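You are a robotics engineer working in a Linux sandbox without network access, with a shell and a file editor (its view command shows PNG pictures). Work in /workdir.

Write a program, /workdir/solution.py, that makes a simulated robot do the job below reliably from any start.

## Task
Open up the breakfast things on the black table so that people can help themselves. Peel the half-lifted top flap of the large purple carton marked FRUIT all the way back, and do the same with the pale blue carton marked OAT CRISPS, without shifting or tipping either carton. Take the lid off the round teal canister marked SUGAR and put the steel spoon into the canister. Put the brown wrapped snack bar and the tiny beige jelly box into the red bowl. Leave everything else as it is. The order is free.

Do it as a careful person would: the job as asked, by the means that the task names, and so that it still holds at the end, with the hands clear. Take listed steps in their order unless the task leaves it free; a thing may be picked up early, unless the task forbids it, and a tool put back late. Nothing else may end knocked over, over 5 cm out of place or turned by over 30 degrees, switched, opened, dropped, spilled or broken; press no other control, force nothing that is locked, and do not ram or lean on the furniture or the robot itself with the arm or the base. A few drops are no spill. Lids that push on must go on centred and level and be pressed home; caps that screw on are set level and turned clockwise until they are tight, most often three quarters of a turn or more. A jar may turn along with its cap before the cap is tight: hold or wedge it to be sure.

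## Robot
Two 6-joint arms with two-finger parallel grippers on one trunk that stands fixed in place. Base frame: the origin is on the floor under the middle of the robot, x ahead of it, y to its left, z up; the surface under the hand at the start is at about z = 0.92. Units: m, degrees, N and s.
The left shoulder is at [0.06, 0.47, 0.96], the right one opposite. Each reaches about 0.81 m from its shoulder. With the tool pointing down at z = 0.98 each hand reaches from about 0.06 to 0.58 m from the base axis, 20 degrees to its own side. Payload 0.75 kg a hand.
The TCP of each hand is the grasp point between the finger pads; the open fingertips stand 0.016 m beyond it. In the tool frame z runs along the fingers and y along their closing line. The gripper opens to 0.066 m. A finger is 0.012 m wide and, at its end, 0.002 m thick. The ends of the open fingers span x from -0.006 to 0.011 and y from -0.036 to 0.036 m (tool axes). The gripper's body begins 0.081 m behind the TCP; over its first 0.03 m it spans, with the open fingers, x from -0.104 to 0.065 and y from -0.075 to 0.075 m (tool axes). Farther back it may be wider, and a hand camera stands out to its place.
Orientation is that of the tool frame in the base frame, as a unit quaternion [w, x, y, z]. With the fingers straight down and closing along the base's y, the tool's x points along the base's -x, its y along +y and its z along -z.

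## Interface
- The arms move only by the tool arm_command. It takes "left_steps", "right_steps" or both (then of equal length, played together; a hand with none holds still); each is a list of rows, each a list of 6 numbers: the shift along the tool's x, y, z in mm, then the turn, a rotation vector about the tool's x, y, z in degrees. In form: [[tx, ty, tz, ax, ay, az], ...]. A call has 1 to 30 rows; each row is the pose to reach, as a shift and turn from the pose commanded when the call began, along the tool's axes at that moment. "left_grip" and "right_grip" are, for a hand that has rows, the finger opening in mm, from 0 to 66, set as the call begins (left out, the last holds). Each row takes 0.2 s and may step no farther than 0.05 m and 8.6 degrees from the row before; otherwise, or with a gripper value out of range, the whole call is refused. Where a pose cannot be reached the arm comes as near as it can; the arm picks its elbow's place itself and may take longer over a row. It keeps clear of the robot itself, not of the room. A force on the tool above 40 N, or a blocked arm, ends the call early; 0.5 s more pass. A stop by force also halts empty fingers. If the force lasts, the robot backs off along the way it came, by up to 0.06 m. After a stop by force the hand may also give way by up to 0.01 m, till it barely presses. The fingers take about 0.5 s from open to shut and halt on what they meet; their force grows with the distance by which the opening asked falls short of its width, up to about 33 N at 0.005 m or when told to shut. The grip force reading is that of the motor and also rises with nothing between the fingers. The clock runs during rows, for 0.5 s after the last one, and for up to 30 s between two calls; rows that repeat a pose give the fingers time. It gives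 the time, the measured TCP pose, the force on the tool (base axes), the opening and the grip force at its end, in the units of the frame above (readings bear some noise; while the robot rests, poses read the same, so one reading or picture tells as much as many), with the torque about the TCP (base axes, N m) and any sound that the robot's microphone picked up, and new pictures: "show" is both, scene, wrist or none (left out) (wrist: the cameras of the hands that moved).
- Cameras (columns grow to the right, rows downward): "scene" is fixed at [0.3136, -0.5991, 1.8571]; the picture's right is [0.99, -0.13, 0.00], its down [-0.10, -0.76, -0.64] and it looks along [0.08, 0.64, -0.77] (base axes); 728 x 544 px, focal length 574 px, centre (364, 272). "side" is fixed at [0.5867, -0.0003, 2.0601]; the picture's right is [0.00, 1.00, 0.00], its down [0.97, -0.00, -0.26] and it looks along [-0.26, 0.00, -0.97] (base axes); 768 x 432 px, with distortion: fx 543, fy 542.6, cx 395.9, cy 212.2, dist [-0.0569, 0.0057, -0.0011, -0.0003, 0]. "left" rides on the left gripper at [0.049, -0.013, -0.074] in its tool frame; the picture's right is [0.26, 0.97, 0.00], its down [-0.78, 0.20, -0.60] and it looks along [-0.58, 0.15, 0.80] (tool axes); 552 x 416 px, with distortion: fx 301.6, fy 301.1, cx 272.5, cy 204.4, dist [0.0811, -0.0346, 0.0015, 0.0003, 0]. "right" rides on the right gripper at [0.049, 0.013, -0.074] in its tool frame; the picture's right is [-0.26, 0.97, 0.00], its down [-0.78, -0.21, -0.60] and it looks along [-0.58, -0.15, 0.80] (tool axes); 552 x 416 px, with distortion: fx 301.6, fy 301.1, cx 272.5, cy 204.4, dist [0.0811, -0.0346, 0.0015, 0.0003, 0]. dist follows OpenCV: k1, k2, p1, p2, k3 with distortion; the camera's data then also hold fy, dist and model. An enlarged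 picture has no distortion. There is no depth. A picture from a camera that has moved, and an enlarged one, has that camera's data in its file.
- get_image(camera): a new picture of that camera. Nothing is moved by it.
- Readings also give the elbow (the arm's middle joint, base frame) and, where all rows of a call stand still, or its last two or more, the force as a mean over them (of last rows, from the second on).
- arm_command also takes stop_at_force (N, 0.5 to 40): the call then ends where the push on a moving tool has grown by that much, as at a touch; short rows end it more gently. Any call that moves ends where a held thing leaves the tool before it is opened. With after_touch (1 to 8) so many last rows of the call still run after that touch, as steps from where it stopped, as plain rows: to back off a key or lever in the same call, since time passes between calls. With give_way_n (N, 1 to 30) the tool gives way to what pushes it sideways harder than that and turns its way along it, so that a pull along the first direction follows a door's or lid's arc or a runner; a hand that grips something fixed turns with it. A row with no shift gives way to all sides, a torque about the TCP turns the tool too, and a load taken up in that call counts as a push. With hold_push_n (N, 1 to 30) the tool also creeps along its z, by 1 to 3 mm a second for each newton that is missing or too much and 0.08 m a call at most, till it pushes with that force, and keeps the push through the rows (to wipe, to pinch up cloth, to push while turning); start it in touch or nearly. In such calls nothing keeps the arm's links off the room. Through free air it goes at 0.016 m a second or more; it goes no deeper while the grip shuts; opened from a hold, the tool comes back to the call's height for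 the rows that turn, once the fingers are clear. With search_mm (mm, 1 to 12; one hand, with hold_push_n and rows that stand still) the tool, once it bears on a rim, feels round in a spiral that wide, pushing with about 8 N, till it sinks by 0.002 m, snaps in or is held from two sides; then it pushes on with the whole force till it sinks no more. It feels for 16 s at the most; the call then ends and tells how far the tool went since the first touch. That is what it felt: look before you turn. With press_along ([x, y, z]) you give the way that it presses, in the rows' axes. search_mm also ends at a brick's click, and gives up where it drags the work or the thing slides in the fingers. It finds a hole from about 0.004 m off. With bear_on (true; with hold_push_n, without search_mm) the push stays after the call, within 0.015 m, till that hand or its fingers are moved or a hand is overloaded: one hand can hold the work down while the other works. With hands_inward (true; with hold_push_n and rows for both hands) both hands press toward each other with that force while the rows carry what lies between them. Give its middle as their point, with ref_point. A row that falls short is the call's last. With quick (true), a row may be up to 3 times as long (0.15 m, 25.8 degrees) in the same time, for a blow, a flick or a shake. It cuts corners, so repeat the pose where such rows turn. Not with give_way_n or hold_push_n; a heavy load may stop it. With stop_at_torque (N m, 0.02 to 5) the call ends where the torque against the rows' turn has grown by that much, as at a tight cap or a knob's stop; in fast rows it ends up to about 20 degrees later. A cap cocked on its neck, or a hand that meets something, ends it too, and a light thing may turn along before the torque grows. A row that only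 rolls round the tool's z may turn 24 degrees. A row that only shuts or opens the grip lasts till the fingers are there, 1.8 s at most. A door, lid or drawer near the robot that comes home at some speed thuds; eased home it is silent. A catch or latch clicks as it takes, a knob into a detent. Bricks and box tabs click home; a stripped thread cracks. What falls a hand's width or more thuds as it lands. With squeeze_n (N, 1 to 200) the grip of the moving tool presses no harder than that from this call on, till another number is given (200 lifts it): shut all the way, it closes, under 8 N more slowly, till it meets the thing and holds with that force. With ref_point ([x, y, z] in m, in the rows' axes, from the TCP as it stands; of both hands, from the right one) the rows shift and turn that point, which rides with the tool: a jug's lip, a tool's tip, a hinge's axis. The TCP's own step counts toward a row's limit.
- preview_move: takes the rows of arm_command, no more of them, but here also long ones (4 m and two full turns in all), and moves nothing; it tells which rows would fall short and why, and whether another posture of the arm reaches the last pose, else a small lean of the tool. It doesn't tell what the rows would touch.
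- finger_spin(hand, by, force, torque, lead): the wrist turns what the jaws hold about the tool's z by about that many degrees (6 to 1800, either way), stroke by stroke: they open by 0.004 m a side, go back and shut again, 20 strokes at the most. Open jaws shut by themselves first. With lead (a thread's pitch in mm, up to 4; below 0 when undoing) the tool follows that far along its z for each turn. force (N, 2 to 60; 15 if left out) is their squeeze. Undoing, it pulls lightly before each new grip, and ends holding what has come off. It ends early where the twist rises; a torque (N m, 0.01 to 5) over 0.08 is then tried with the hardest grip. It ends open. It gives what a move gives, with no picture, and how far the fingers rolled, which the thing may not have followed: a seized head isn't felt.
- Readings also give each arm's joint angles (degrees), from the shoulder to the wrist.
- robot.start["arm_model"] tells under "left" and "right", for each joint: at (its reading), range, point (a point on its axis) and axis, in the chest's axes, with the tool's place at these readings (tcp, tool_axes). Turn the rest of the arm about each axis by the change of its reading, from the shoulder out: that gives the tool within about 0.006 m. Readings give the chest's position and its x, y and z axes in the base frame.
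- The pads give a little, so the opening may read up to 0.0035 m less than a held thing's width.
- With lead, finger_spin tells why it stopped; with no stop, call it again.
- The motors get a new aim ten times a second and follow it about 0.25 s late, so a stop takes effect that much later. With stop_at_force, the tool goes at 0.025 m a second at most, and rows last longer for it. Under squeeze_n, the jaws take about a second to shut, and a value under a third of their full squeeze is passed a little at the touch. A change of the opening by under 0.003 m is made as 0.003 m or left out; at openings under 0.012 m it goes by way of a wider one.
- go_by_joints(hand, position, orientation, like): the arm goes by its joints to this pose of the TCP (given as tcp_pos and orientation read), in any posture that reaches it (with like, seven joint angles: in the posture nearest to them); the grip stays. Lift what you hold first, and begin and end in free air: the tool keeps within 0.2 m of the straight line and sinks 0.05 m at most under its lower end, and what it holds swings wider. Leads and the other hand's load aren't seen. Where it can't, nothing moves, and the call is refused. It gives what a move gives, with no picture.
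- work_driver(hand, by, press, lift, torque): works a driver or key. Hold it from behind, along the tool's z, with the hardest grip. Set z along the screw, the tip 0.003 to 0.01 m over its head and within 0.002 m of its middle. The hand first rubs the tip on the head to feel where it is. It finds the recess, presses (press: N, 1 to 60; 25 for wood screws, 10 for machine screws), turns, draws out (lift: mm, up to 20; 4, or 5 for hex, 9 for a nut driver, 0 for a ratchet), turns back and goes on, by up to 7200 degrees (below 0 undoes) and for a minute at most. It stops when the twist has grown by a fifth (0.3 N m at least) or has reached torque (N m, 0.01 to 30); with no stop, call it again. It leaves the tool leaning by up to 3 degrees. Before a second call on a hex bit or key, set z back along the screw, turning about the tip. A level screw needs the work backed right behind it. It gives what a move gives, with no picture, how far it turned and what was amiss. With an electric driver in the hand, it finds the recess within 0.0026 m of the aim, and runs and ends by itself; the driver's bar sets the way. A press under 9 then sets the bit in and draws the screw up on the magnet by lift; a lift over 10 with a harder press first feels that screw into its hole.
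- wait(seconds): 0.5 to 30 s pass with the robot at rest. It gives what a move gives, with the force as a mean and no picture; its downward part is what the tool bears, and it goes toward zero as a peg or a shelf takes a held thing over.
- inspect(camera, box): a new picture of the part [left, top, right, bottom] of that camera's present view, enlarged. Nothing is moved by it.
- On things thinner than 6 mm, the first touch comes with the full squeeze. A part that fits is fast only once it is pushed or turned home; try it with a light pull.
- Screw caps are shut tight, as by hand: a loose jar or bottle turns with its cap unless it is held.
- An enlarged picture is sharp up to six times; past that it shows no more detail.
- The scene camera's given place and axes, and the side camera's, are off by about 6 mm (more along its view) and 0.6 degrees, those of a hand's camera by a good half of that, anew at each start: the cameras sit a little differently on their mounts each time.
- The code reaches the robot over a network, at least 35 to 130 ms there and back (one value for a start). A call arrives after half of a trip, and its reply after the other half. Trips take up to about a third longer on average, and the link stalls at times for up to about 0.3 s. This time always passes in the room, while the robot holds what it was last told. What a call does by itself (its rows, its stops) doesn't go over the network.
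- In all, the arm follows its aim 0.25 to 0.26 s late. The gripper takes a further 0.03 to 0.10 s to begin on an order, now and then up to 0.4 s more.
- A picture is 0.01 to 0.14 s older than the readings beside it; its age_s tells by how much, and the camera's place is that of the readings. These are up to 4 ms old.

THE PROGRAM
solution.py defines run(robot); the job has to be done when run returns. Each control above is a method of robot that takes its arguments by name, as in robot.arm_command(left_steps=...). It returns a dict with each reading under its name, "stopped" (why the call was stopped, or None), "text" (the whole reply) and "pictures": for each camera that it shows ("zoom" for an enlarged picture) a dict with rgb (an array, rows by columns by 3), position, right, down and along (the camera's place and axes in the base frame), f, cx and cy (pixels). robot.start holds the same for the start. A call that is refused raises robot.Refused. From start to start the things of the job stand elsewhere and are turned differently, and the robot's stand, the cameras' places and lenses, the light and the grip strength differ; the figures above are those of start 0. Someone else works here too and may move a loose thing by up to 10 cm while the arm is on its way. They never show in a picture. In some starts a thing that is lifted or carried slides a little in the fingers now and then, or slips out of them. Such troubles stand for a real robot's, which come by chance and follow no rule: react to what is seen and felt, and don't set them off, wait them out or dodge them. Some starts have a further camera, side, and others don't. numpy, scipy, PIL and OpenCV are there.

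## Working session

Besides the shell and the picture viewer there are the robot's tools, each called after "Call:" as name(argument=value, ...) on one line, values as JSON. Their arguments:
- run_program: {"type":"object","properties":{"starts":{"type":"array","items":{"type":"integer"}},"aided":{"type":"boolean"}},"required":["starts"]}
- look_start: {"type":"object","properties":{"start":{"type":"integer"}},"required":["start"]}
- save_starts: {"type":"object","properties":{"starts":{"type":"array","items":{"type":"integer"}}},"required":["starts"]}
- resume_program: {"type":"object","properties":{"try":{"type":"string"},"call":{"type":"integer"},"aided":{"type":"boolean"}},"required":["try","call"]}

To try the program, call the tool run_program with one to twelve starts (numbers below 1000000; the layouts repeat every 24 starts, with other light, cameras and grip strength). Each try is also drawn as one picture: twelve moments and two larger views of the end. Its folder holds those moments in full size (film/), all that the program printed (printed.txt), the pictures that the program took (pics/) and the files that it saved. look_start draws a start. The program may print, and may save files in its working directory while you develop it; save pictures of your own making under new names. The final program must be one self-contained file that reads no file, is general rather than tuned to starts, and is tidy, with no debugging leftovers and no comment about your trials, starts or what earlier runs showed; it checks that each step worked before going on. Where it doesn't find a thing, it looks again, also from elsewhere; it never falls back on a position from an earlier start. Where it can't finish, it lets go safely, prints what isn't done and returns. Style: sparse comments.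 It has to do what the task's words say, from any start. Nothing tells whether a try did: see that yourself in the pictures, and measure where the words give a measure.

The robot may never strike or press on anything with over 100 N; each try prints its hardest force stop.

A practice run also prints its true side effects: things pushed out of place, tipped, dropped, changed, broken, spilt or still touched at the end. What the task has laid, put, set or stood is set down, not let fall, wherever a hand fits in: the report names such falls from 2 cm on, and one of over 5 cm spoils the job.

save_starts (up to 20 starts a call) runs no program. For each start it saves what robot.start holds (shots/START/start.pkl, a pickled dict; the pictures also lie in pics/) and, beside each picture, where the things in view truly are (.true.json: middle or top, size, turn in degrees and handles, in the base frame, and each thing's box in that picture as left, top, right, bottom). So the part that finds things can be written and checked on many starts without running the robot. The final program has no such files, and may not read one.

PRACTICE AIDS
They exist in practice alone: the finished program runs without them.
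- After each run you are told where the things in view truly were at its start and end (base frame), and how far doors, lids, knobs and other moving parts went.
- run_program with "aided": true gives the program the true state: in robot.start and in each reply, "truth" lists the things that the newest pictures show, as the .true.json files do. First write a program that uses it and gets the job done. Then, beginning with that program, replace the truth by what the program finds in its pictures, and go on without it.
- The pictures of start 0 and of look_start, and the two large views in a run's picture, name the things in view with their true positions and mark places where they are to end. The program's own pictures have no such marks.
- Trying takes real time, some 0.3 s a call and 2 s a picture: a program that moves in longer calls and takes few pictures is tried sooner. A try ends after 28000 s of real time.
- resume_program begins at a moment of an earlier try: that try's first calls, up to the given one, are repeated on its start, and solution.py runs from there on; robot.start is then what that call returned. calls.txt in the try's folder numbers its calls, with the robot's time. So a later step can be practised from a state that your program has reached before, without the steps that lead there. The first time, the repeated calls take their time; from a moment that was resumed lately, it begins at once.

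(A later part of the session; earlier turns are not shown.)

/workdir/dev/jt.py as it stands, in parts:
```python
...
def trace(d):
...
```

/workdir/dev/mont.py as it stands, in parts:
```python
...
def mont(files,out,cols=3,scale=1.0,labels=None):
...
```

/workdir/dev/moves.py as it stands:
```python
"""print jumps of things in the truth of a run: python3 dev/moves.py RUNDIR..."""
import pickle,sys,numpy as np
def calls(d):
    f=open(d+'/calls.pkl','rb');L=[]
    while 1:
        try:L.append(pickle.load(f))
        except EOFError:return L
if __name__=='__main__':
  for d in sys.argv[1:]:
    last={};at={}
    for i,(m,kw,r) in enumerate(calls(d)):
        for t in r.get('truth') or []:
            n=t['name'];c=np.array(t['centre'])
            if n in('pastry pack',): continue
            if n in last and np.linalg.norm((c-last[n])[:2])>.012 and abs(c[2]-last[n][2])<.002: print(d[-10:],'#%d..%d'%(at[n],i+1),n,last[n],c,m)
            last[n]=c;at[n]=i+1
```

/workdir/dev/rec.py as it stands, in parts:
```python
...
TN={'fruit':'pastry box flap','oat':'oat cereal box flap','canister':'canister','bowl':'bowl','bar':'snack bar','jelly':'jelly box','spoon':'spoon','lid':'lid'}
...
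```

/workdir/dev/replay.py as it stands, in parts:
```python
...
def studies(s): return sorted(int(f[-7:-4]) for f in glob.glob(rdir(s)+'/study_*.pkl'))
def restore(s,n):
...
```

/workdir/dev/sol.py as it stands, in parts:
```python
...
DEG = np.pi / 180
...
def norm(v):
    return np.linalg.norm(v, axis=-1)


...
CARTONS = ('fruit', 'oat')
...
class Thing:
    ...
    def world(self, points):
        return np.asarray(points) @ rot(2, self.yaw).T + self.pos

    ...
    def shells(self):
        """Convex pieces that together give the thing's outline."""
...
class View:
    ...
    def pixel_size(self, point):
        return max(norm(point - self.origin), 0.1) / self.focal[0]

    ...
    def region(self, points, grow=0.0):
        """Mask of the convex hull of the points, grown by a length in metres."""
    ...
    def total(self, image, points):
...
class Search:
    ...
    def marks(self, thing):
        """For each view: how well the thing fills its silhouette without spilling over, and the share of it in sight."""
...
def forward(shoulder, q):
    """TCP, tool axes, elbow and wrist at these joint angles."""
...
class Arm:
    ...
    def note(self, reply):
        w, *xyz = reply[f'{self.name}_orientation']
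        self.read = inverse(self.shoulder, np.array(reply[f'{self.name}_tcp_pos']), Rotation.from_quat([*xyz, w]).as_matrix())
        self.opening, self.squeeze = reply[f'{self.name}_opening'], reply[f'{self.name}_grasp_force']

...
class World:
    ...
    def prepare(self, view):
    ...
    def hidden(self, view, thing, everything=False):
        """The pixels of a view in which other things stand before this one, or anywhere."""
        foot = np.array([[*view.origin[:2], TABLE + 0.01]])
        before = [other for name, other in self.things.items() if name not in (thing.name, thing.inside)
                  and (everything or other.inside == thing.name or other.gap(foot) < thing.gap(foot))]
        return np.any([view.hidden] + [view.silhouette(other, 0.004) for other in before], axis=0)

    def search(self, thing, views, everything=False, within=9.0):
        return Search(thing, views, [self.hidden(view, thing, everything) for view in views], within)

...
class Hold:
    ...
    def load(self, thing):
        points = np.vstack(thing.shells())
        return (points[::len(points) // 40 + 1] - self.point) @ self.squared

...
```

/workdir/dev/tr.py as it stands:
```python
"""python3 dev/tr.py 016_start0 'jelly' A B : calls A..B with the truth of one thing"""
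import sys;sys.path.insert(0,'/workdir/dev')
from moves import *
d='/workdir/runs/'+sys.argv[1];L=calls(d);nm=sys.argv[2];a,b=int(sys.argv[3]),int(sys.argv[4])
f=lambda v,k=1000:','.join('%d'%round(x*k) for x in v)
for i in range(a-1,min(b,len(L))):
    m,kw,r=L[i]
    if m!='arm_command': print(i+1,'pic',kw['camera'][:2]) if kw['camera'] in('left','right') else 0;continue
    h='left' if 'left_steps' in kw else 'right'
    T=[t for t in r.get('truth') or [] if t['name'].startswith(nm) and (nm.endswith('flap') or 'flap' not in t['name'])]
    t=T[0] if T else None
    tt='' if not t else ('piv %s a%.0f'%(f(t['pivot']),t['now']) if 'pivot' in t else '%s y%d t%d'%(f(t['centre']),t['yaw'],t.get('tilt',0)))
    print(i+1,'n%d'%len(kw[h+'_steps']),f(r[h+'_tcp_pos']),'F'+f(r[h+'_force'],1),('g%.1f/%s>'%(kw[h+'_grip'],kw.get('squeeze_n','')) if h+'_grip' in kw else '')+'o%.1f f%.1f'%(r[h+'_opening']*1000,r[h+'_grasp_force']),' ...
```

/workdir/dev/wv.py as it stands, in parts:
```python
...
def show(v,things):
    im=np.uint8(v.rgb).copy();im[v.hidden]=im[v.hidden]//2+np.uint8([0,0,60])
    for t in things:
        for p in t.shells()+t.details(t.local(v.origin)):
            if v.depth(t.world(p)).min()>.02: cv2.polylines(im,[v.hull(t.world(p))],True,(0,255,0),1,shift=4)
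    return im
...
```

View /workdir/view/m.png

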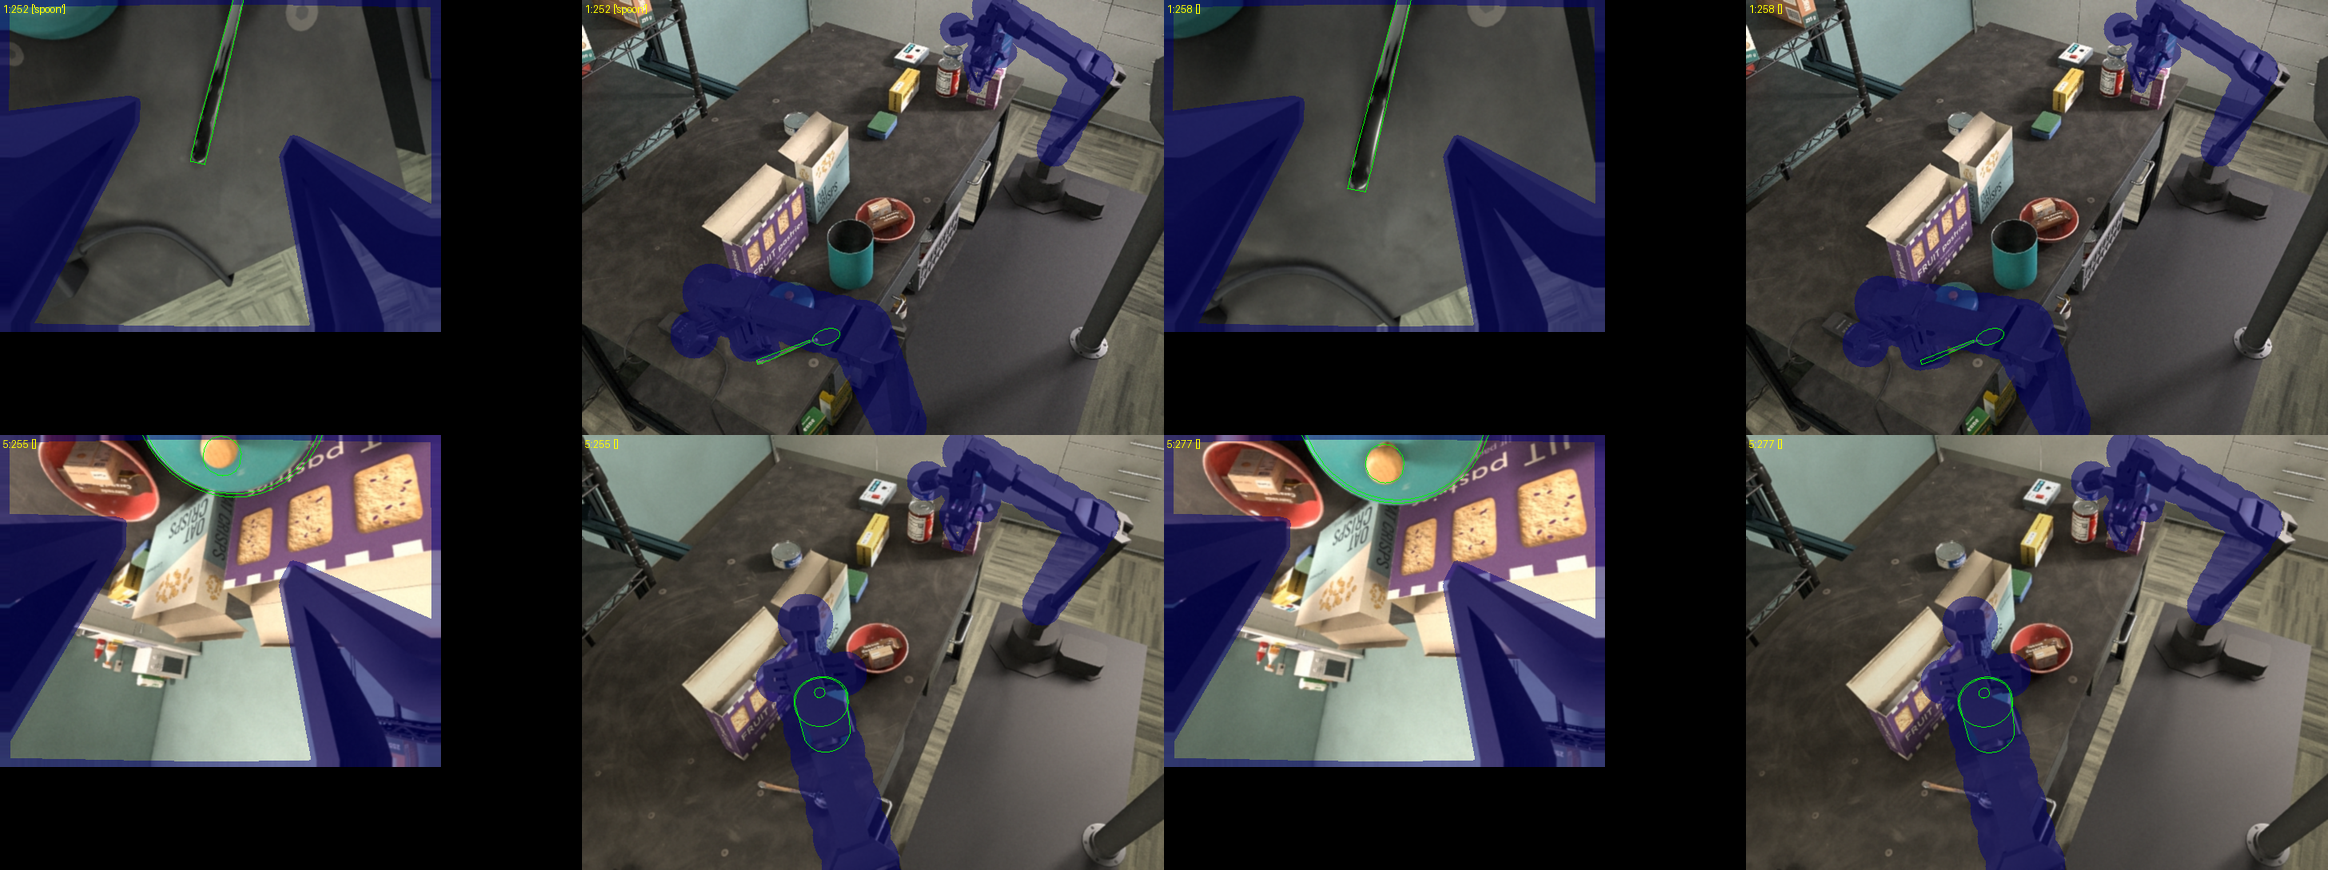

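```bash
cd /workdir
cat > dev/lagfit.py <<'E'
import sys;sys.path.insert(0,'/workdir/dev')
from jt import *
import glob
np.set_printoptions(precision=2,suppress=True,linewidth=160)
rows=[]
for d in sorted(glob.glob('/workdir/runs/01[46]_start*')):
    for t in trace(d):
        if t['r']['stopped']: continue
        p,A,e,w=forward(t['sh'],t['q1']);u=(w-t['sh'])*[1,1,0];u/=norm(u)
        rows.append(dict(d=d[-11:],h=t['h'],n=t['n'],dq=(t['q1']-t['q0'])/DEG,dc=(t['c1']-t['c0'])/DEG,l0=(t['c0']-t['q0'])/DEG,l1=(t['c1']-t['q1'])/DEG,e=(e-t['sh'])@u,w=(w-e)@u,p=(p-w)@u,z=p[2],q=t['q1']/DEG,ld=t['r'][t['h']+'_grasp_force']>1,nr=len(t['kw'][t['h']+'_steps'])))
pickle.dump(rows,open('/tmp/lag.pkl','wb'))
print(len(rows))
for j in range(6):
    for sg in (1,-1):
        for lo,hi in((.3,1),(1,3),(3,200)):
            R=[r for r in rows if lo<r['dq'][j]*sg<=hi]
            if len(R)<20: continue
            y=np.array([r['l1'][j] for r in R]);X=np.array([[1,r['e'],r['w'],r['p']] for r in R])
            c=np.linalg.lstsq(X,y,rcond=None)[0];res=y-X@c
            print('j%d %+d %.1f-%.0f n%d mean %.2f sd %.2f coef'%(j,sg,lo,hi,len(R),y.mean(),y.std()),c,'res %.2f'%res.std())
E
python3 dev/lagfit.py
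```

```text
2053
j0 +1 0.3-1 n244 mean 0.20 sd 0.18 coef [-1.21 -0.3   4.8   0.37] res 0.17
j0 +1 1.0-3 n69 mean 0.15 sd 0.30 coef [-4.55 -0.06 15.85  0.34] res 0.18
j0 +1 3.0-200 n137 mean -0.08 sd 0.52 coef [-1.43  1.31  4.71 -0.56] res 0.49
j0 -1 0.3-1 n199 mean -0.30 sd 0.25 coef [ 1.55 -0.79 -5.6  -0.99] res 0.23
j0 -1 1.0-3 n71 mean -0.36 sd 0.32 coef [  4.83  -0.25 -16.79  -1.57] res 0.29
j0 -1 3.0-200 n134 mean -0.11 sd 0.37 coef [-0.97 -0.03  3.05  0.04] res 0.37
j1 +1 0.3-1 n541 mean 0.15 sd 0.44 coef [ 0.76 -0.55 -1.86 -0.12] res 0.44
j1 +1 1.0-3 n313 mean 0.15 sd 0.48 coef [-0.19 -0.14  1.97 -1.82] res 0.47
j1 +1 3.0-200 n132 mean 0.17 sd 0.46 coef [ 0.85 -1.44 -1.72 -1.76] res 0.44
j1 -1 0.3-1 n80 mean -1.64 sd 0.71 coef [  4.56  -2.62 -19.84  -2.78] res 0.51
j1 -1 1.0-3 n64 mean -1.56 sd 0.77 coef [  3.79  -4.52 -16.45  -4.14] res 0.51
j1 -1 3.0-200 n148 mean -1.24 sd 0.60 coef [ 1.1  -4.61 -7.77 -0.85] res 0.47
j2 +1 0.3-1 n313 mean 0.23 sd 0.33 coef [ 0.92  0.48 -2.46 -0.72] res 0.33
j2 +1 1.0-3 n387 mean 0.16 sd 0.39 coef [-1.29  0.    5.2  -1.76] res 0.38
j2 +1 3.0-200 n196 mean 0.13 sd 0.40 coef [ 0.89  0.47 -2.6  -0.63] res 0.39
j2 -1 0.3-1 n150 mean -0.87 sd 0.47 coef [-3.25  2.77  8.96 -4.41] res 0.42
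j2 -1 1.0-3 n432 mean -0.88 sd 0.43 coef [-0.04  0.66 -2.49 -1.45] res 0.42
j2 -1 3.0-200 n282 mean -0.77 sd 0.70 coef [-0.21  0.48 -2.17  0.04] res 0.70
j3 +1 0.3-1 n272 mean 0.27 sd 0.47 coef [-1.32  0.73  4.63  1.58] res 0.45
j3 +1 1.0-3 n143 mean 0.46 sd 0.55 coef [-1.98  2.09  7.02  1.17] res 0.52
j3 +1 3.0-200 n132 mean 0.13 sd 0.35 coef [ 1.19  0.9  -3.83  0.48] res 0.34
j3 -1 0.3-1 n263 mean -0.07 sd 0.35 coef [-0.12  0.65  0.21 -0.9 ] res 0.34
j3 -1 1.0-3 n172 mean -0.04 sd 0.41 coef [  4.06   0.09 -13.52  -1.23] res 0.37
j3 -1 3.0-200 n126 mean 0.06 sd 0.56 coef [-0.09 -1.79  0.64  0.68] res 0.54
j4 +1 0.3-1 n162 mean 0.13 sd 0.35 coef [ 0.22 -0.75  0.09 -0.03] res 0.34
j4 +1 1.0-3 n180 mean 0.12 sd 0.36 coef [ 0.02 -0.54  0.71 -0.29] res 0.35
j4 +1 3.0-200 n242 mean 0.22 sd 0.42 coef [-0.37 -0.33  2.23 -0.58] res 0.42
j4 -1 0.3-1 n379 mean -0.26 sd 0.29 coef [ 0.3   0.13 -1.76 -0.79] res 0.29
j4 -1 1.0-3 n504 mean -0.23 sd 0.31 coef [-1.05 -0.03  2.93 -0.82] res 0.30
j4 -1 3.0-200 n174 mean -0.26 sd 0.34 coef [ 0.16  0.01 -1.13 -1.46] res 0.32
j5 +1 0.3-1 n237 mean 0.06 sd 0.29 coef [-1.99 -0.52  7.14  0.31] res 0.28
j5 +1 1.0-3 n198 mean 0.09 sd 0.38 coef [-1.02 -0.1   3.76  0.09] res 0.38
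j5 +1 3.0-200 n172 mean 0.10 sd 0.44 coef [-1.31 -0.12  4.93  0.58] res 0.43
j5 -1 0.3-1 n290 mean -0.17 sd 0.39 coef [ 1.97 -0.71 -6.93 -0.32] res 0.38
j5 -1 1.0-3 n172 mean -0.24 sd 0.40 coef [ 1.69 -1.21 -5.78 -0.77] res 0.39
j5 -1 3.0-200 n151 mean -0.23 sd 0.42 coef [-0.58  0.31  1.24  0.02] res 0.42
```

```bash
cd /workdir && cat > dev/lagfit2.py <<'E'
import pickle,numpy as np
np.set_printoptions(precision=2,suppress=True,linewidth=160)
rows=pickle.load(open('/tmp/lag.pkl','rb'))
def lever(r): return (0.5*r['e']+0.3*(r['e']+r['w'])+0.6*(r['e']+r['w']+r['p']/2))/1.4
def width(r,j): return [0.5,0.4+5*lever(r),1.05,0.35,0.4,0.3][j]
def model(r,j,s): return (0.17 if j in(1,2) else width(r,j)/2)-(width(r,j) if s<0 else 0)
for j in range(6):
  out=[]
  for g in (0,.1,.2,.35,.5,.7,1):
    res=[];rv=[];bias={};last={}
    for r in rows:
        k=r['d'],r['h'];d=r['dq'][j]
        if abs(d)<.3: continue
        e=r['l1'][j]-model(r,j,d)-bias.get(k,0);bias[k]=bias.get(k,0)+g*e
        if abs(d)<3: (res if last.get(k,0)*d>0 else rv).append(e)
        last[k]=d
    out.append('g%.2f %.2f/%.2f'%(g,np.std(res),np.sqrt(np.mean(np.square(rv)))))
  print(j,len(res),len(rv),' '.join(out))
# per-run widths
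for d in sorted({r['d'] for r in rows}):
  for h in('left','right'):
    R=[r for r in rows if r['d']==d and r['h']==h]
    print(d,h,[np.array([np.mean([r['l1'][j]-model(r,j,s) for r in R if r['dq'][j]*s>.3]) for s in(1,-1)]) for j in(0,1,2,4)])
E
python3 dev/lagfit2.py
```

```text
0 464 119 g0.00 0.23/0.27 g0.10 0.17/0.24 g0.20 0.16/0.24 g0.35 0.15/0.25 g0.50 0.14/0.27 g0.70 0.14/0.29 g1.00 0.13/0.35
1 884 114 g0.00 0.47/0.54 g0.10 0.27/0.43 g0.20 0.25/0.40 g0.35 0.24/0.40 g0.50 0.23/0.41 g0.70 0.23/0.44 g1.00 0.23/0.50
2 1179 103 g0.00 0.39/0.51 g0.10 0.31/0.47 g0.20 0.31/0.47 g0.35 0.31/0.49 g0.50 0.31/0.52 g0.70 0.31/0.58 g1.00 0.34/0.69
3 565 285 g0.00 0.46/0.42 g0.10 0.34/0.35 g0.20 0.33/0.35 g0.35 0.33/0.36 g0.50 0.34/0.38 g0.70 0.34/0.42 g1.00 0.36/0.50
4 1084 141 g0.00 0.31/0.35 g0.10 0.27/0.31 g0.20 0.27/0.30 g0.35 0.27/0.31 g0.50 0.28/0.33 g0.70 0.29/0.37 g1.00 0.31/0.44
5 660 237 g0.00 0.37/0.36 g0.10 0.33/0.34 g0.20 0.33/0.34 g0.35 0.33/0.36 g0.50 0.34/0.38 g0.70 0.34/0.43 g1.00 0.37/0.52
/014_start0 left [array([-0.02,  0.18]), array([-0.18, -0.19]), array([-0.09,  0.06]), array([-0.03, -0.02])]
/014_start0 right [array([-0.16,  0.14]), array([-0.45, -0.15]), array([0.  , 0.28]), array([-0.15, -0.07])]
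/014_start2 left [array([0.11, 0.32]), array([ 0.01, -0.15]), array([-0.29, -0.31]), array([ 0.07, -0.03])]
/014_start2 right [array([-0.29, -0.02]), array([-0.03, -0.06]), array([-0.24, -0.28]), array([ 0.12, -0.02])]
/016_start0 left [array([0.05, 0.33]), array([-0.06,  0.08]), array([0.03, 0.01]), array([-0.  , -0.16])]
/016_start0 right [array([-0.33, -0.07]), array([0.53, 0.62]), array([0.05, 0.01]), array([0.16, 0.04])]
/016_start1 left [array([-0.02,  0.19]), array([-0.09, -0.2 ]), array([-0.02, -0.  ]), array([-0.17, -0.1 ])]
/016_start1 right [array([-0.29, -0.08]), array([-0.36, -0.17]), array([0.02, 0.19]), array([-0.23, -0.15])]
/016_start3 left [array([0.09, 0.26]), array([-0.39, -0.32]), array([0.2 , 0.31]), array([-0.11, -0.15])]
/016_start3 right [array([-0.27, -0.28]), array([0.24, 0.42]), array([0.29, 0.32]), array([-0.16, -0.12])]
/016_start4 left [array([-0.3 , -0.09]), array([0.13, 0.04]), array([-0.06, -0.05]), array([-0.01,  0.03])]
/016_start4 right [array([-0.39,  0.07]), array([-0.2 , -0.16]), array([-0.15,  0.01]), array([-0.09,  0.07])]
/016_start5 left [array([-0.17,  0.29]), array([-0.66, -0.33]), array([0.15, 0.24]), array([-0.18, -0.26])]
/016_start5 right [array([-0.32, -0.06]), array([0.11, 0.15]), array([0.1, 0.2]), array([-0.07, -0.06])]
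016_start10 left [array([-0.29,  0.15]), array([0.26, 0.63]), array([-0.22, -0.64]), array([0.36, 0.3 ])]
016_start10 right [array([-0.56, -0.3 ]), array([0.34, 0.4 ]), array([0.23, 0.35]), array([-0.23, -0.11])]
```

```bash
cd /workdir && python3 - <<'E'
import sys;sys.path.insert(0,'dev')
from moves import *
import glob
for d in sorted(glob.glob('runs/01[456]_start*')):
    out=[]
    for i,(m,kw,r) in enumerate(calls(d)):
        if m=='arm_command' and 'right_grip' in kw and kw['right_grip']<65.9 and i>35:
            out.append('%d:%.1f/%s>%.1f,%.1f%s'%(i+1,kw['right_grip'],kw.get('squeeze_n',''),r['right_opening']*1000,r['right_grasp_force'],'S' if r['stopped'] else ''))
    print(d[-11:],' '.join(out[:24]))
E
```

```text
/014_start0 38:57.0/>56.9,0.0 48:0.0/200>9.8,24.5
/014_start2 45:48.0/200>48.2,0.0 54:57.0/>57.1,0.2 64:0.0/200>12.3,19.1 80:43.0/200>43.4,0.0
/015_start2 38:0.0/4>23.5,4.3 39:0.0/5>23.5,4.1 40:0.0/6>23.5,4.9 41:0.0/7>22.7,5.8 42:0.0/8>22.7,6.6 43:0.0/10>21.8,8.0 44:0.0/12>19.6,10.2 45:0.0/14>18.2,11.4 46:0.0/16>16.5,13.7 47:0.0/19>16.5,13.9 54:62.0/>61.9,0.1 64:0.0/3>45.6,2.9 72:0.0/5>33.3,4.6 73:0.0/7>33.3,4.4 74:0.0/10>33.0,9.3 75:0.0/14>33.0,12.2 76:0.0/20>32.8,20.4 77:0.0/30>32.8,26.2
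/016_start0 51:48.9/200>49.0,0.0 67:57.0/>56.9,0.0 74:33.0/5.25>33.8,0.1 75:29.9/5.25>29.8,0.0 76:26.8/5.25>26.4,1.7S 88:57.0/>57.1,0.0 96:33.0/5.25>32.2,0.1 97:29.9/5.25>28.3,0.2 98:26.8/5.25>26.6,0.6 99:23.7/5.25>23.5,0.1S 111:57.0/>58.8,0.1 119:33.0/5.25>34.1,0.1 120:29.9/5.25>30.0,0.0 121:26.8/5.25>25.9,0.1 122:23.7/5.25>22.6,1.6 123:20.6/5.25>19.0,2.9S 135:57.0/>57.1,0.1 143:33.0/5.25>31.9,0.2 144:29.9/5.25>31.0,0.0 145:26.8/5.25>26.9,0.1 146:23.7/5.25>23.0,0.0 147:20.6/5.25>21.1,1.8S 159:57.0/>56.9,0.1 167:33.0/5.25>32.9,0.0
/016_start1 42:0.0/14>33.1,12.7 61:48.9/200>48.8,0.1 76:57.0/>56.8,0.1 83:33.0/5.25>31.9,0.0 84:29.9/5.25>28.1,0.6 85:26.8/5.25>26.4,1.4 86:23.7/5.25>25.3,2.6 106:41.3/200>41.2,0.0
016_start10 53:48.9/200>48.7,0.1 77:58.0/5.25>57.7,0.4 78:54.9/5.25>54.9,0.1 79:51.8/5.25>52.1,0.8 80:48.7/5.25>49.3,1.9S 94:65.2/>66.0,0.1 108:65.2/>66.0,0.0 115:41.2/5.25>41.5,0.0 116:38.1/5.25>38.4,0.0 117:35.0/5.25>35.7,0.0 118:31.9/5.25>32.5,0.1 119:28.8/5.25>30.1,0.0S 130:65.2/>66.0,0.1 152:58.0/5.25>57.0,0.1 153:54.9/5.25>53.9,0.6 154:51.8/5.25>51.5,1.2S
/016_start3 50:48.8/200>48.7,0.0 66:57.0/>56.7,0.0 73:33.0/5.25>32.8,0.0 74:29.9/5.25>29.0,0.2 75:26.8/5.25>26.5,0.1 76:23.7/5.25>23.7,1.5S 90:57.0/>58.6,0.1 97:33.0/5.25>33.6,0.1 98:29.9/5.25>29.6,0.2 99:26.8/5.25>25.8,0.5 100:23.7/5.25>23.7,0.1 101:20.6/5.25>20.6,0.4S 115:57.0/>56.9,0.0 130:57.0/>56.9,0.0
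/016_start4 47:48.9/200>48.9,0.0 62:57.0/>57.0,0.0 69:33.0/5.25>32.9,0.5 70:29.9/5.25>30.0,0.4 71:26.8/5.25>26.2,1.7 72:23.7/5.25>24.8,3.3 90:40.8/200>40.8,0.0
/016_start5 52:48.7/200>48.9,0.0 68:57.0/>56.7,0.2 76:33.0/5.25>31.9,0.1 77:29.9/5.25>28.9,0.4 78:26.8/5.25>26.7,0.1S 90:57.0/>58.1,0.0 98:33.0/5.25>34.3,0.0 99:29.9/5.25>30.2,0.1 100:26.8/5.25>26.5,0.2 101:23.7/5.25>23.2,0.1S 116:57.0/>58.9,0.1 124:33.0/5.25>34.0,0.0 125:29.9/5.25>30.0,0.0 126:26.8/5.25>25.9,0.1 127:23.7/5.25>23.2,1.1 128:20.6/5.25>21.3,2.9 146:37.3/200>37.5,0.1
```

```bash
cd /workdir && grep -n "canister'\]" runs/016_start10/dev.txt | cut -c1-80 | head -5; python3 dev/tr.py 016_start10 lid 268 290; python3 dev/tr.py 016_start10 jelly 96 109;  python3 dev/tr.py 016_start3 jelly 108 121
```

```text
285:  study261 ['canister'] found ['canister'] :: canister 3,2/0 cpu0.2
292:  study267 ['canister'] found ['canister'] :: canister 2,2/0 cpu0.2
404:  study367 ['canister'] found ['canister'] :: canister 3,3/0 cpu0.1
418:  study380 ['canister'] found ['canister'] :: canister 3,4/0 cpu0.1
431:  study392 ['canister'] found ['canister'] :: canister 4,3/0 cpu0.2
268 n2 360,41,1124 F14,-23,14 g49.0/>o49.0 f0.1 | 362,41,1063 y130 t0 
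269 n3 361,40,1122 F13,-18,12 o49.0 f0.0 | 362,41,1063 y130 t0 
270 n4 361,40,1117 F9,-16,11 o49.0 f0.1 | 362,41,1063 y130 t0 
271 n5 360,38,1108 F9,-10,9 o49.0 f0.0 | 362,41,1063 y130 t0 
272 n4 361,36,1098 F7,-14,10 o49.0 f0.1 | 362,41,1063 y130 t0 
273 n3 361,36,1098 F7,-12,9 o49.0 f0.1 | 362,41,1063 y130 t0 
274 n4 362,36,1094 F5,-8,9 o49.0 f0.2 | 362,41,1063 y130 t0 
275 n5 363,36,1093 F1,-2,2 g0.0/200>o20.1 f22.8 | 363,41,1063 y130 t0 
276 n4 362,39,1115 F-13,19,-15 o20.1 f23.1 | 361,44,1085 y130 t0 
277 n3 357,48,1157 F-13,20,-19 o7.1 f0.0 | 358,49,1102 y126 t21 
278 n14 361,50,1158 F0,2,-1 o0.0 f18.6 | 177,66,854 y34 t135 STOP
279 n5 361,50,1157 F6,-12,11 g49.0/200>o48.7 f0.0 |  
280 n18 339,83,1139 F12,-18,10 g66.0/>o65.7 f0.0 |  
281 n7 326,103,1136 F5,-11,4 g66.0/>o65.7 f0.1 |  
282 pic le
285 n16 298,474,1157 F12,-1,9 g66.0/>o65.7 f0.1 |  
288 n7 216,276,1219 F1,0,-9 g66.0/>o65.7 f0.0 |  
289 pic le
290 n11 321,415,1235 F-1,-2,-8 g66.0/>o65.7 f0.1 |  
96 n4 581,-318,994 F23,4,6 o66.0 f0.1 | 582,-315,945 y-15 t0 
97 n5 582,-317,993 F-9,-2,-4 o66.0 f0.1 | 582,-315,945 y-15 t0 
98 n7 576,-327,1060 F-32,-6,-14 o66.0 f0.0 | 582,-315,945 y-15 t0 
99 n2 583,-325,1042 F7,0,8 g66.0/>o66.0 f0.1 | 582,-315,945 y-15 t0 
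100 pic ri
102 n2 580,-324,1031 F-9,-2,0 o66.0 f0.0 | 582,-315,945 y-15 t0 
103 n3 583,-321,1020 F17,2,8 o66.0 f0.0 | 582,-315,945 y-15 t0 
104 n3 582,-320,997 F33,6,8 o66.0 f0.1 | 582,-315,945 y-15 t0 
105 n2 581,-320,1000 F34,5,7 o66.0 f0.1 | 582,-315,945 y-15 t0 
106 pic ri
108 n2 581,-319,1000 F11,2,-2 g65.2/>o66.0 f0.0 | 582,-315,945 y-15 t0 
109 n3 582,-318,998 F10,2,0 o66.0 f0.0 | 582,-315,945 y-15 t0 
109 n2 581,-300,1039 F-17,-4,-4 o65.9 f0.1 | 584,-290,945 y78 t0 
110 n4 583,-299,1024 F-2,-1,2 o65.9 f0.1 | 584,-290,945 y78 t0 
111 n3 583,-297,1003 F19,4,8 o65.9 f0.0 | 584,-290,945 y78 t0 
112 n2 583,-296,991 F29,7,7 o65.9 f0.0 | 584,-290,945 y78 t0 
113 pic ri
115 n2 583,-296,996 F16,4,-1 g57.0/>o56.9 f0.0 | 584,-290,945 y78 t0 
116 n2 583,-296,996 F32,6,6 o56.9 f0.0 | 584,-290,945 y78 t0 
117 n4 583,-295,988 F31,8,6 o56.9 f0.1 | 584,-290,945 y78 t0 
118 n3 584,-295,983 F32,7,6 o56.9 f0.1 | 584,-290,945 y78 t0 
119 n3 584,-294,983 F13,3,2 o56.9 f0.0 | 584,-290,945 y78 t0 
120 n7 578,-299,1066 F-31,-7,-15 o56.9 f0.0 | 584,-290,945 y78 t0 
121 n2 582,-299,1032 F-4,-1,-2 g66.0/>o65.9 f0.0 | 584,-290,945 y78 t0 
```

```bash
cd /workdir && python3 - <<'E'
import sys;sys.path.insert(0,'dev')
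from replay import *
from moves import calls
import replay
for d in sorted(glob.glob('runs/01[46]_start*')):
    replay.rdir=lambda s:d
    L=calls(d);st=studies(0)
    for i,(m,kw,r) in enumerate(L):
        if m=='arm_command' and kw.get('left_grip',1)==0 and r['left_tcp_pos'][2]>1.05:
            n=min(k for k in st if k>i) if any(k>i for k in st) else st[-1]
            J,v,names,truth=restore(0,n);a=J.arms['left'];a.note(r);p,A=a.pose
            c=J.things['canister'].pos
            print(d[-11:],i+1,'read',np.round(r['left_tcp_pos'],4)*1000,'est rel knob',(p-c-[0,0,.16])*1000,'z axis',A[:,2],'op',r['left_opening'])
E
```

```text
/014_start0 170 read [ 386.3  166.1 1086.6] est rel knob [-2.25  0.89  7.85] z axis [ 0.15 -0.13 -0.98] op 0.0197
/014_start2 201 read [ 433.2  150.4 1088.9] est rel knob [-1.45  1.05  7.86] z axis [ 0.29 -0.24 -0.93] op 0.0196
/016_start0 338 read [ 386.1  166.  1086.9] est rel knob [-1.5   1.25  7.34] z axis [ 0.15 -0.12 -0.98] op 0.0197
/016_start1 227 read [ 362.1  150.7 1089.1] est rel knob [-1.1   0.35  8.07] z axis [ 0.15 -0.12 -0.98] op 0.0196
016_start10 275 read [ 362.6   35.9 1093.1] est rel knob [-0.92  2.97 10.78] z axis [ 0.19 -0.33 -0.93] op 0.0201
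/016_start3 251 read [ 413.8  151.5 1090.6] est rel knob [-0.4   1.58  5.75] z axis [ 0.14 -0.12 -0.98] op 0.0197
/016_start4 212 read [ 373.   130.9 1086.4] est rel knob [-0.77  0.25  7.57] z axis [ 0.15 -0.12 -0.98] op 0.02
```

```bash
cd /workdir && grep study runs/016_start10/dev.txt | grep -E "fruit|oat" | cut -c1-150; cat > /tmp/q.py <<'E'
import sys;sys.path.insert(0,'dev')
from replay import *
import replay
ims=[];lab=[]
for d in sorted(glob.glob('runs/01[46]_start*')):
    replay.rdir=lambda s:d
    for n in studies(0):
        J,views,names,truth=restore(0,n)
        if len(names)==1 and names[0] in CARTONS and J.things[names[0]].flap>2:
            W=J.world;t=J.things[names[0]]
            for v in views: W.prepare(v)
            S=W.search(t,views);print(d[-11:],n,names,S.marks(t).ravel(),truth[TN[names[0]]+' flap']['now'])
            ims.append(show(views[0],[t]));lab.append('%s %d'%(d[-7:],truth[TN[names[0]]+' flap']['now']))
mont(ims,'view/m.png',4,.8,lab)
E
python3 /tmp/q.py
```

```text
  study16 ['bowl', 'canister', 'fruit', 'oat', 'bar', 'jelly', 'spoon'] found ['bowl', 'canister', 'fruit', 'oat', 'bar', 'jelly', 'spoon'] :: bowl 5,
  study160 ['oat'] found ['oat'] :: oat 3,3/-0 fl39(40) piv[0.574, -0.151, 1.118] cpu0.2
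  study168 ['oat'] found ['oat'] :: oat 3,3/-0 fl39(40) piv[0.574, -0.151, 1.118] cpu0.2
  study205 ['oat'] found ['oat'] :: oat 0,4/-0 fl170(170) piv[0.575, -0.151, 1.118] cpu0.2
  study211 ['fruit'] found ['fruit'] :: fruit 3,1/-0 fl39(40) piv[0.577, 0.099, 1.111] cpu0.2
  study219 ['fruit'] found ['fruit'] :: fruit 2,1/-0 fl39(40) piv[0.577, 0.099, 1.111] cpu0.1
  study258 ['fruit'] found ['fruit'] :: fruit 11,-143/1 fl171(170) piv[0.577, 0.099, 1.111] cpu0.2
/014_start0 101 ['oat'] [0.75 0.5  0.61 1.  ] 170.0
/014_start0 155 ['fruit'] [0.77 0.33 0.53 0.81] 170.0
/014_start2 134 ['oat'] [0.69 0.43 0.69 0.96] 170.0
/014_start2 187 ['fruit'] [0.75 0.33 0.59 0.83] 170.0
/016_start0 268 ['oat'] [0.7  0.3  0.59 1.  ] 165.2
/016_start0 320 ['fruit'] [0.77 0.33 0.52 0.82] 170.0
/016_start1 158 ['oat'] [0.58 0.16 0.66 0.9 ] 157.9
/016_start1 210 ['fruit'] [0.78 0.35 0.74 0.9 ] 170.0
016_start10 205 ['oat'] [0.76 0.49 0.38 1.  ] 170.0
016_start10 258 ['fruit'] [0.76 0.1  0.29 0.78] 170.0
/016_start3 181 ['oat'] [0.75 0.47 0.7  0.98] 170.0
/016_start3 234 ['fruit'] [0.75 0.34 0.69 0.63] 162.7
/016_start4 142 ['oat'] [0.69 0.46 0.64 0.95] 160.5
/016_start4 195 ['fruit'] [0.76 0.36 0.74 0.49] 170.0
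/016_start5 199 ['oat'] [0.61 0.42 0.71 0.91] 166.9
/016_start5 252 ['fruit'] [0.75 0.1  0.48 0.84] 129.7
```

View /workdir/view/m.png

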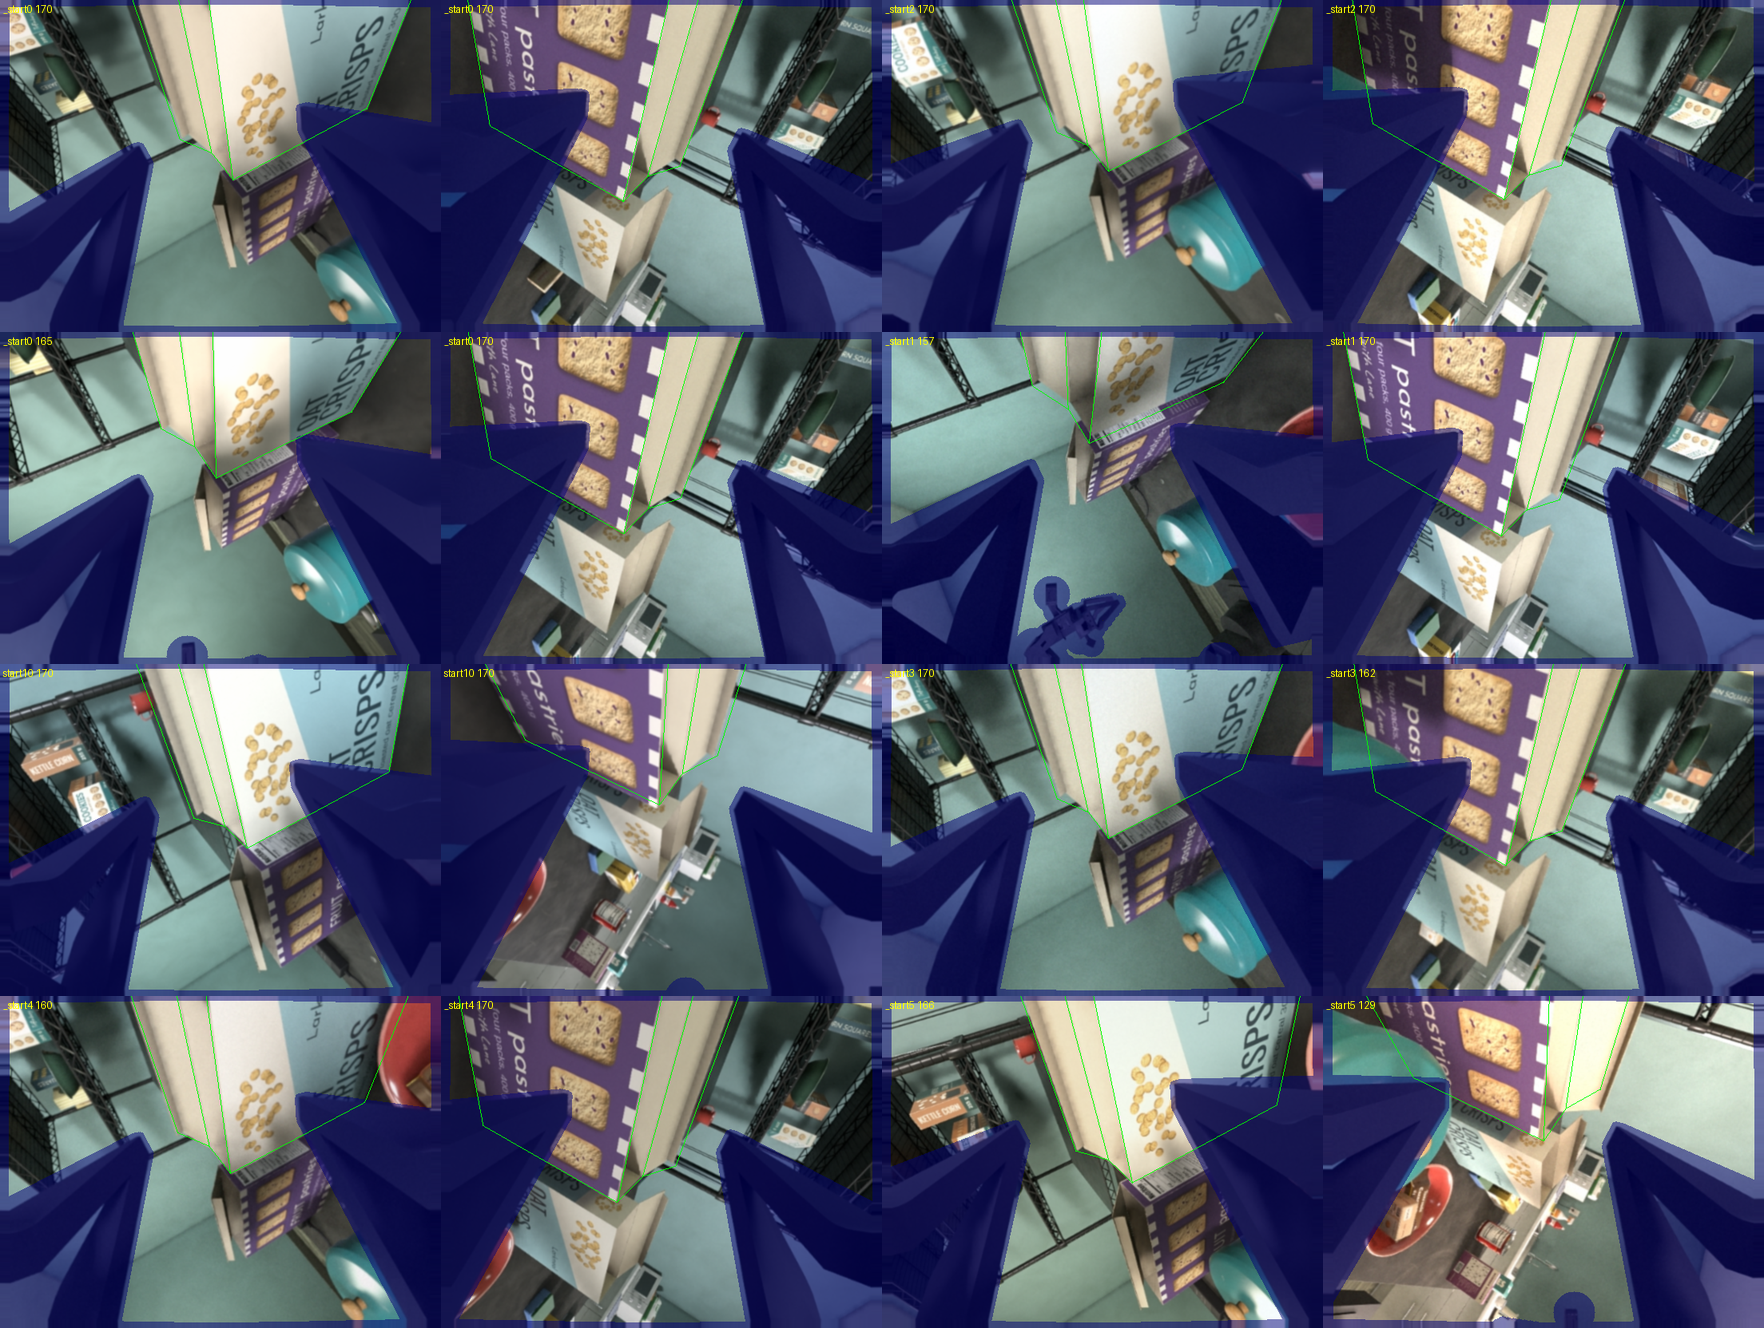

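```bash
cd /workdir && cat > dev/t_flap.py <<'E'
import sys;sys.path.insert(0,'dev')
from replay import *
import replay
def card(v,k):
    r,g,b=cv2.split(v.balanced)
    return [v.masks['beige']|v.masks['brown'],(r>g*1.0)&(r>b*1.06)&(r>.9),(r>g*.99)&(r>b*1.03)&(r>1.3)][k]
def scan(W,t,views,k):
    A=np.arange(20,177,2)*DEG;S=[]
    for v in views:
        w=np.where(card(v,k),1,-1)*~(W.hidden(v,t)|v.region(t.world(t.shells()[0])))
        S.append([v.total(w,t.world(replace(t,flap=a).shells()[1]))*v.pixel_size(t.pos)**1.5 for a in A])
    S=np.array(S);return [int(round(A[s.argmax()]/DEG)) for s in [*S,S.sum(0)]]
ims=[]
for d in sorted(glob.glob('runs/01[46]_start*')):
    replay.rdir=lambda s:d
    seen=set()
    for n in studies(0):
        J,views,names,truth=restore(0,n)
        if len(names)==1 and names[0] in CARTONS and (J.things[names[0]].flap>2 or names[0] not in seen):
            seen.add(names[0]);W=J.world;t=J.things[names[0]]
            for v in views: W.prepare(v)
            print(d[-11:],n,names[0],truth[TN[names[0]]+' flap']['now'],[scan(W,t,views,k) for k in range(3)])
            if t.flap>2: ims.append(np.uint8(views[0].rgb*(.3+.7*card(views[0],1)[...,None])))
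mont(ims,'view/m.png',4,.6,['']*len(ims))
E
python3 dev/t_flap.py
```

```text
/014_start0 55 oat 39.8 [[40, 20, 40], [38, 20, 38], [40, 20, 40]]
/014_start0 101 oat 170.0 [[174, 158, 176], [174, 158, 176], [174, 172, 174]]
/014_start0 107 fruit 39.6 [[44, 20, 44], [46, 20, 46], [46, 20, 46]]
/014_start0 155 fruit 170.0 [[170, 162, 170], [170, 172, 170], [170, 168, 170]]
/014_start2 89 oat 39.8 [[36, 20, 36], [20, 20, 20], [36, 20, 36]]
/014_start2 134 oat 170.0 [[176, 176, 176], [176, 176, 176], [176, 176, 176]]
/014_start2 140 fruit 39.6 [[38, 20, 38], [38, 20, 38], [38, 20, 38]]
/014_start2 187 fruit 170.0 [[174, 176, 174], [174, 176, 174], [174, 176, 174]]
/016_start0 224 oat 39.8 [[38, 20, 38], [38, 20, 38], [38, 20, 38]]
/016_start0 268 oat 165.2 [[170, 158, 172], [172, 154, 172], [172, 154, 172]]
/016_start0 274 fruit 39.6 [[44, 20, 44], [44, 20, 44], [44, 20, 44]]
/016_start0 320 fruit 170.0 [[172, 156, 172], [170, 174, 170], [170, 174, 170]]
/016_start1 114 oat 39.8 [[34, 22, 34], [34, 20, 34], [34, 20, 34]]
/016_start1 158 oat 157.9 [[170, 172, 170], [172, 170, 172], [172, 172, 172]]
/016_start1 164 fruit 39.6 [[38, 32, 38], [38, 26, 38], [38, 26, 38]]
/016_start1 210 fruit 170.0 [[176, 176, 176], [176, 176, 176], [176, 176, 176]]
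016_start10 160 oat 39.8 [[40, 78, 40], [40, 22, 40], [40, 22, 40]]
016_start10 205 oat 170.0 [[176, 150, 176], [176, 154, 176], [176, 152, 176]]
016_start10 211 fruit 39.6 [[38, 24, 38], [38, 20, 38], [38, 20, 38]]
016_start10 258 fruit 170.0 [[174, 152, 174], [176, 168, 176], [176, 160, 176]]
/016_start3 137 oat 39.8 [[42, 26, 42], [42, 20, 42], [42, 20, 42]]
/016_start3 181 oat 170.0 [[176, 176, 176], [176, 176, 176], [176, 176, 176]]
/016_start3 187 fruit 39.6 [[32, 20, 32], [34, 28, 34], [34, 20, 34]]
/016_start3 234 fruit 162.7 [[170, 176, 172], [170, 174, 170], [170, 176, 170]]
/016_start4 98 oat 39.8 [[34, 36, 34], [36, 30, 36], [34, 34, 34]]
/016_start4 142 oat 160.5 [[168, 176, 168], [168, 170, 168], [168, 174, 168]]
/016_start4 148 fruit 39.6 [[36, 38, 36], [38, 38, 38], [38, 40, 38]]
/016_start4 195 fruit 170.0 [[176, 176, 176], [174, 176, 176], [174, 176, 176]]
/016_start5 154 oat 39.8 [[34, 20, 34], [46, 20, 48], [34, 20, 34]]
/016_start5 199 oat 166.9 [[172, 174, 172], [172, 20, 50], [172, 20, 50]]
/016_start5 205 fruit 39.6 [[32, 20, 32], [30, 20, 30], [30, 20, 30]]
/016_start5 252 fruit 129.7 [[152, 158, 152], [154, 32, 58], [154, 30, 60]]
```

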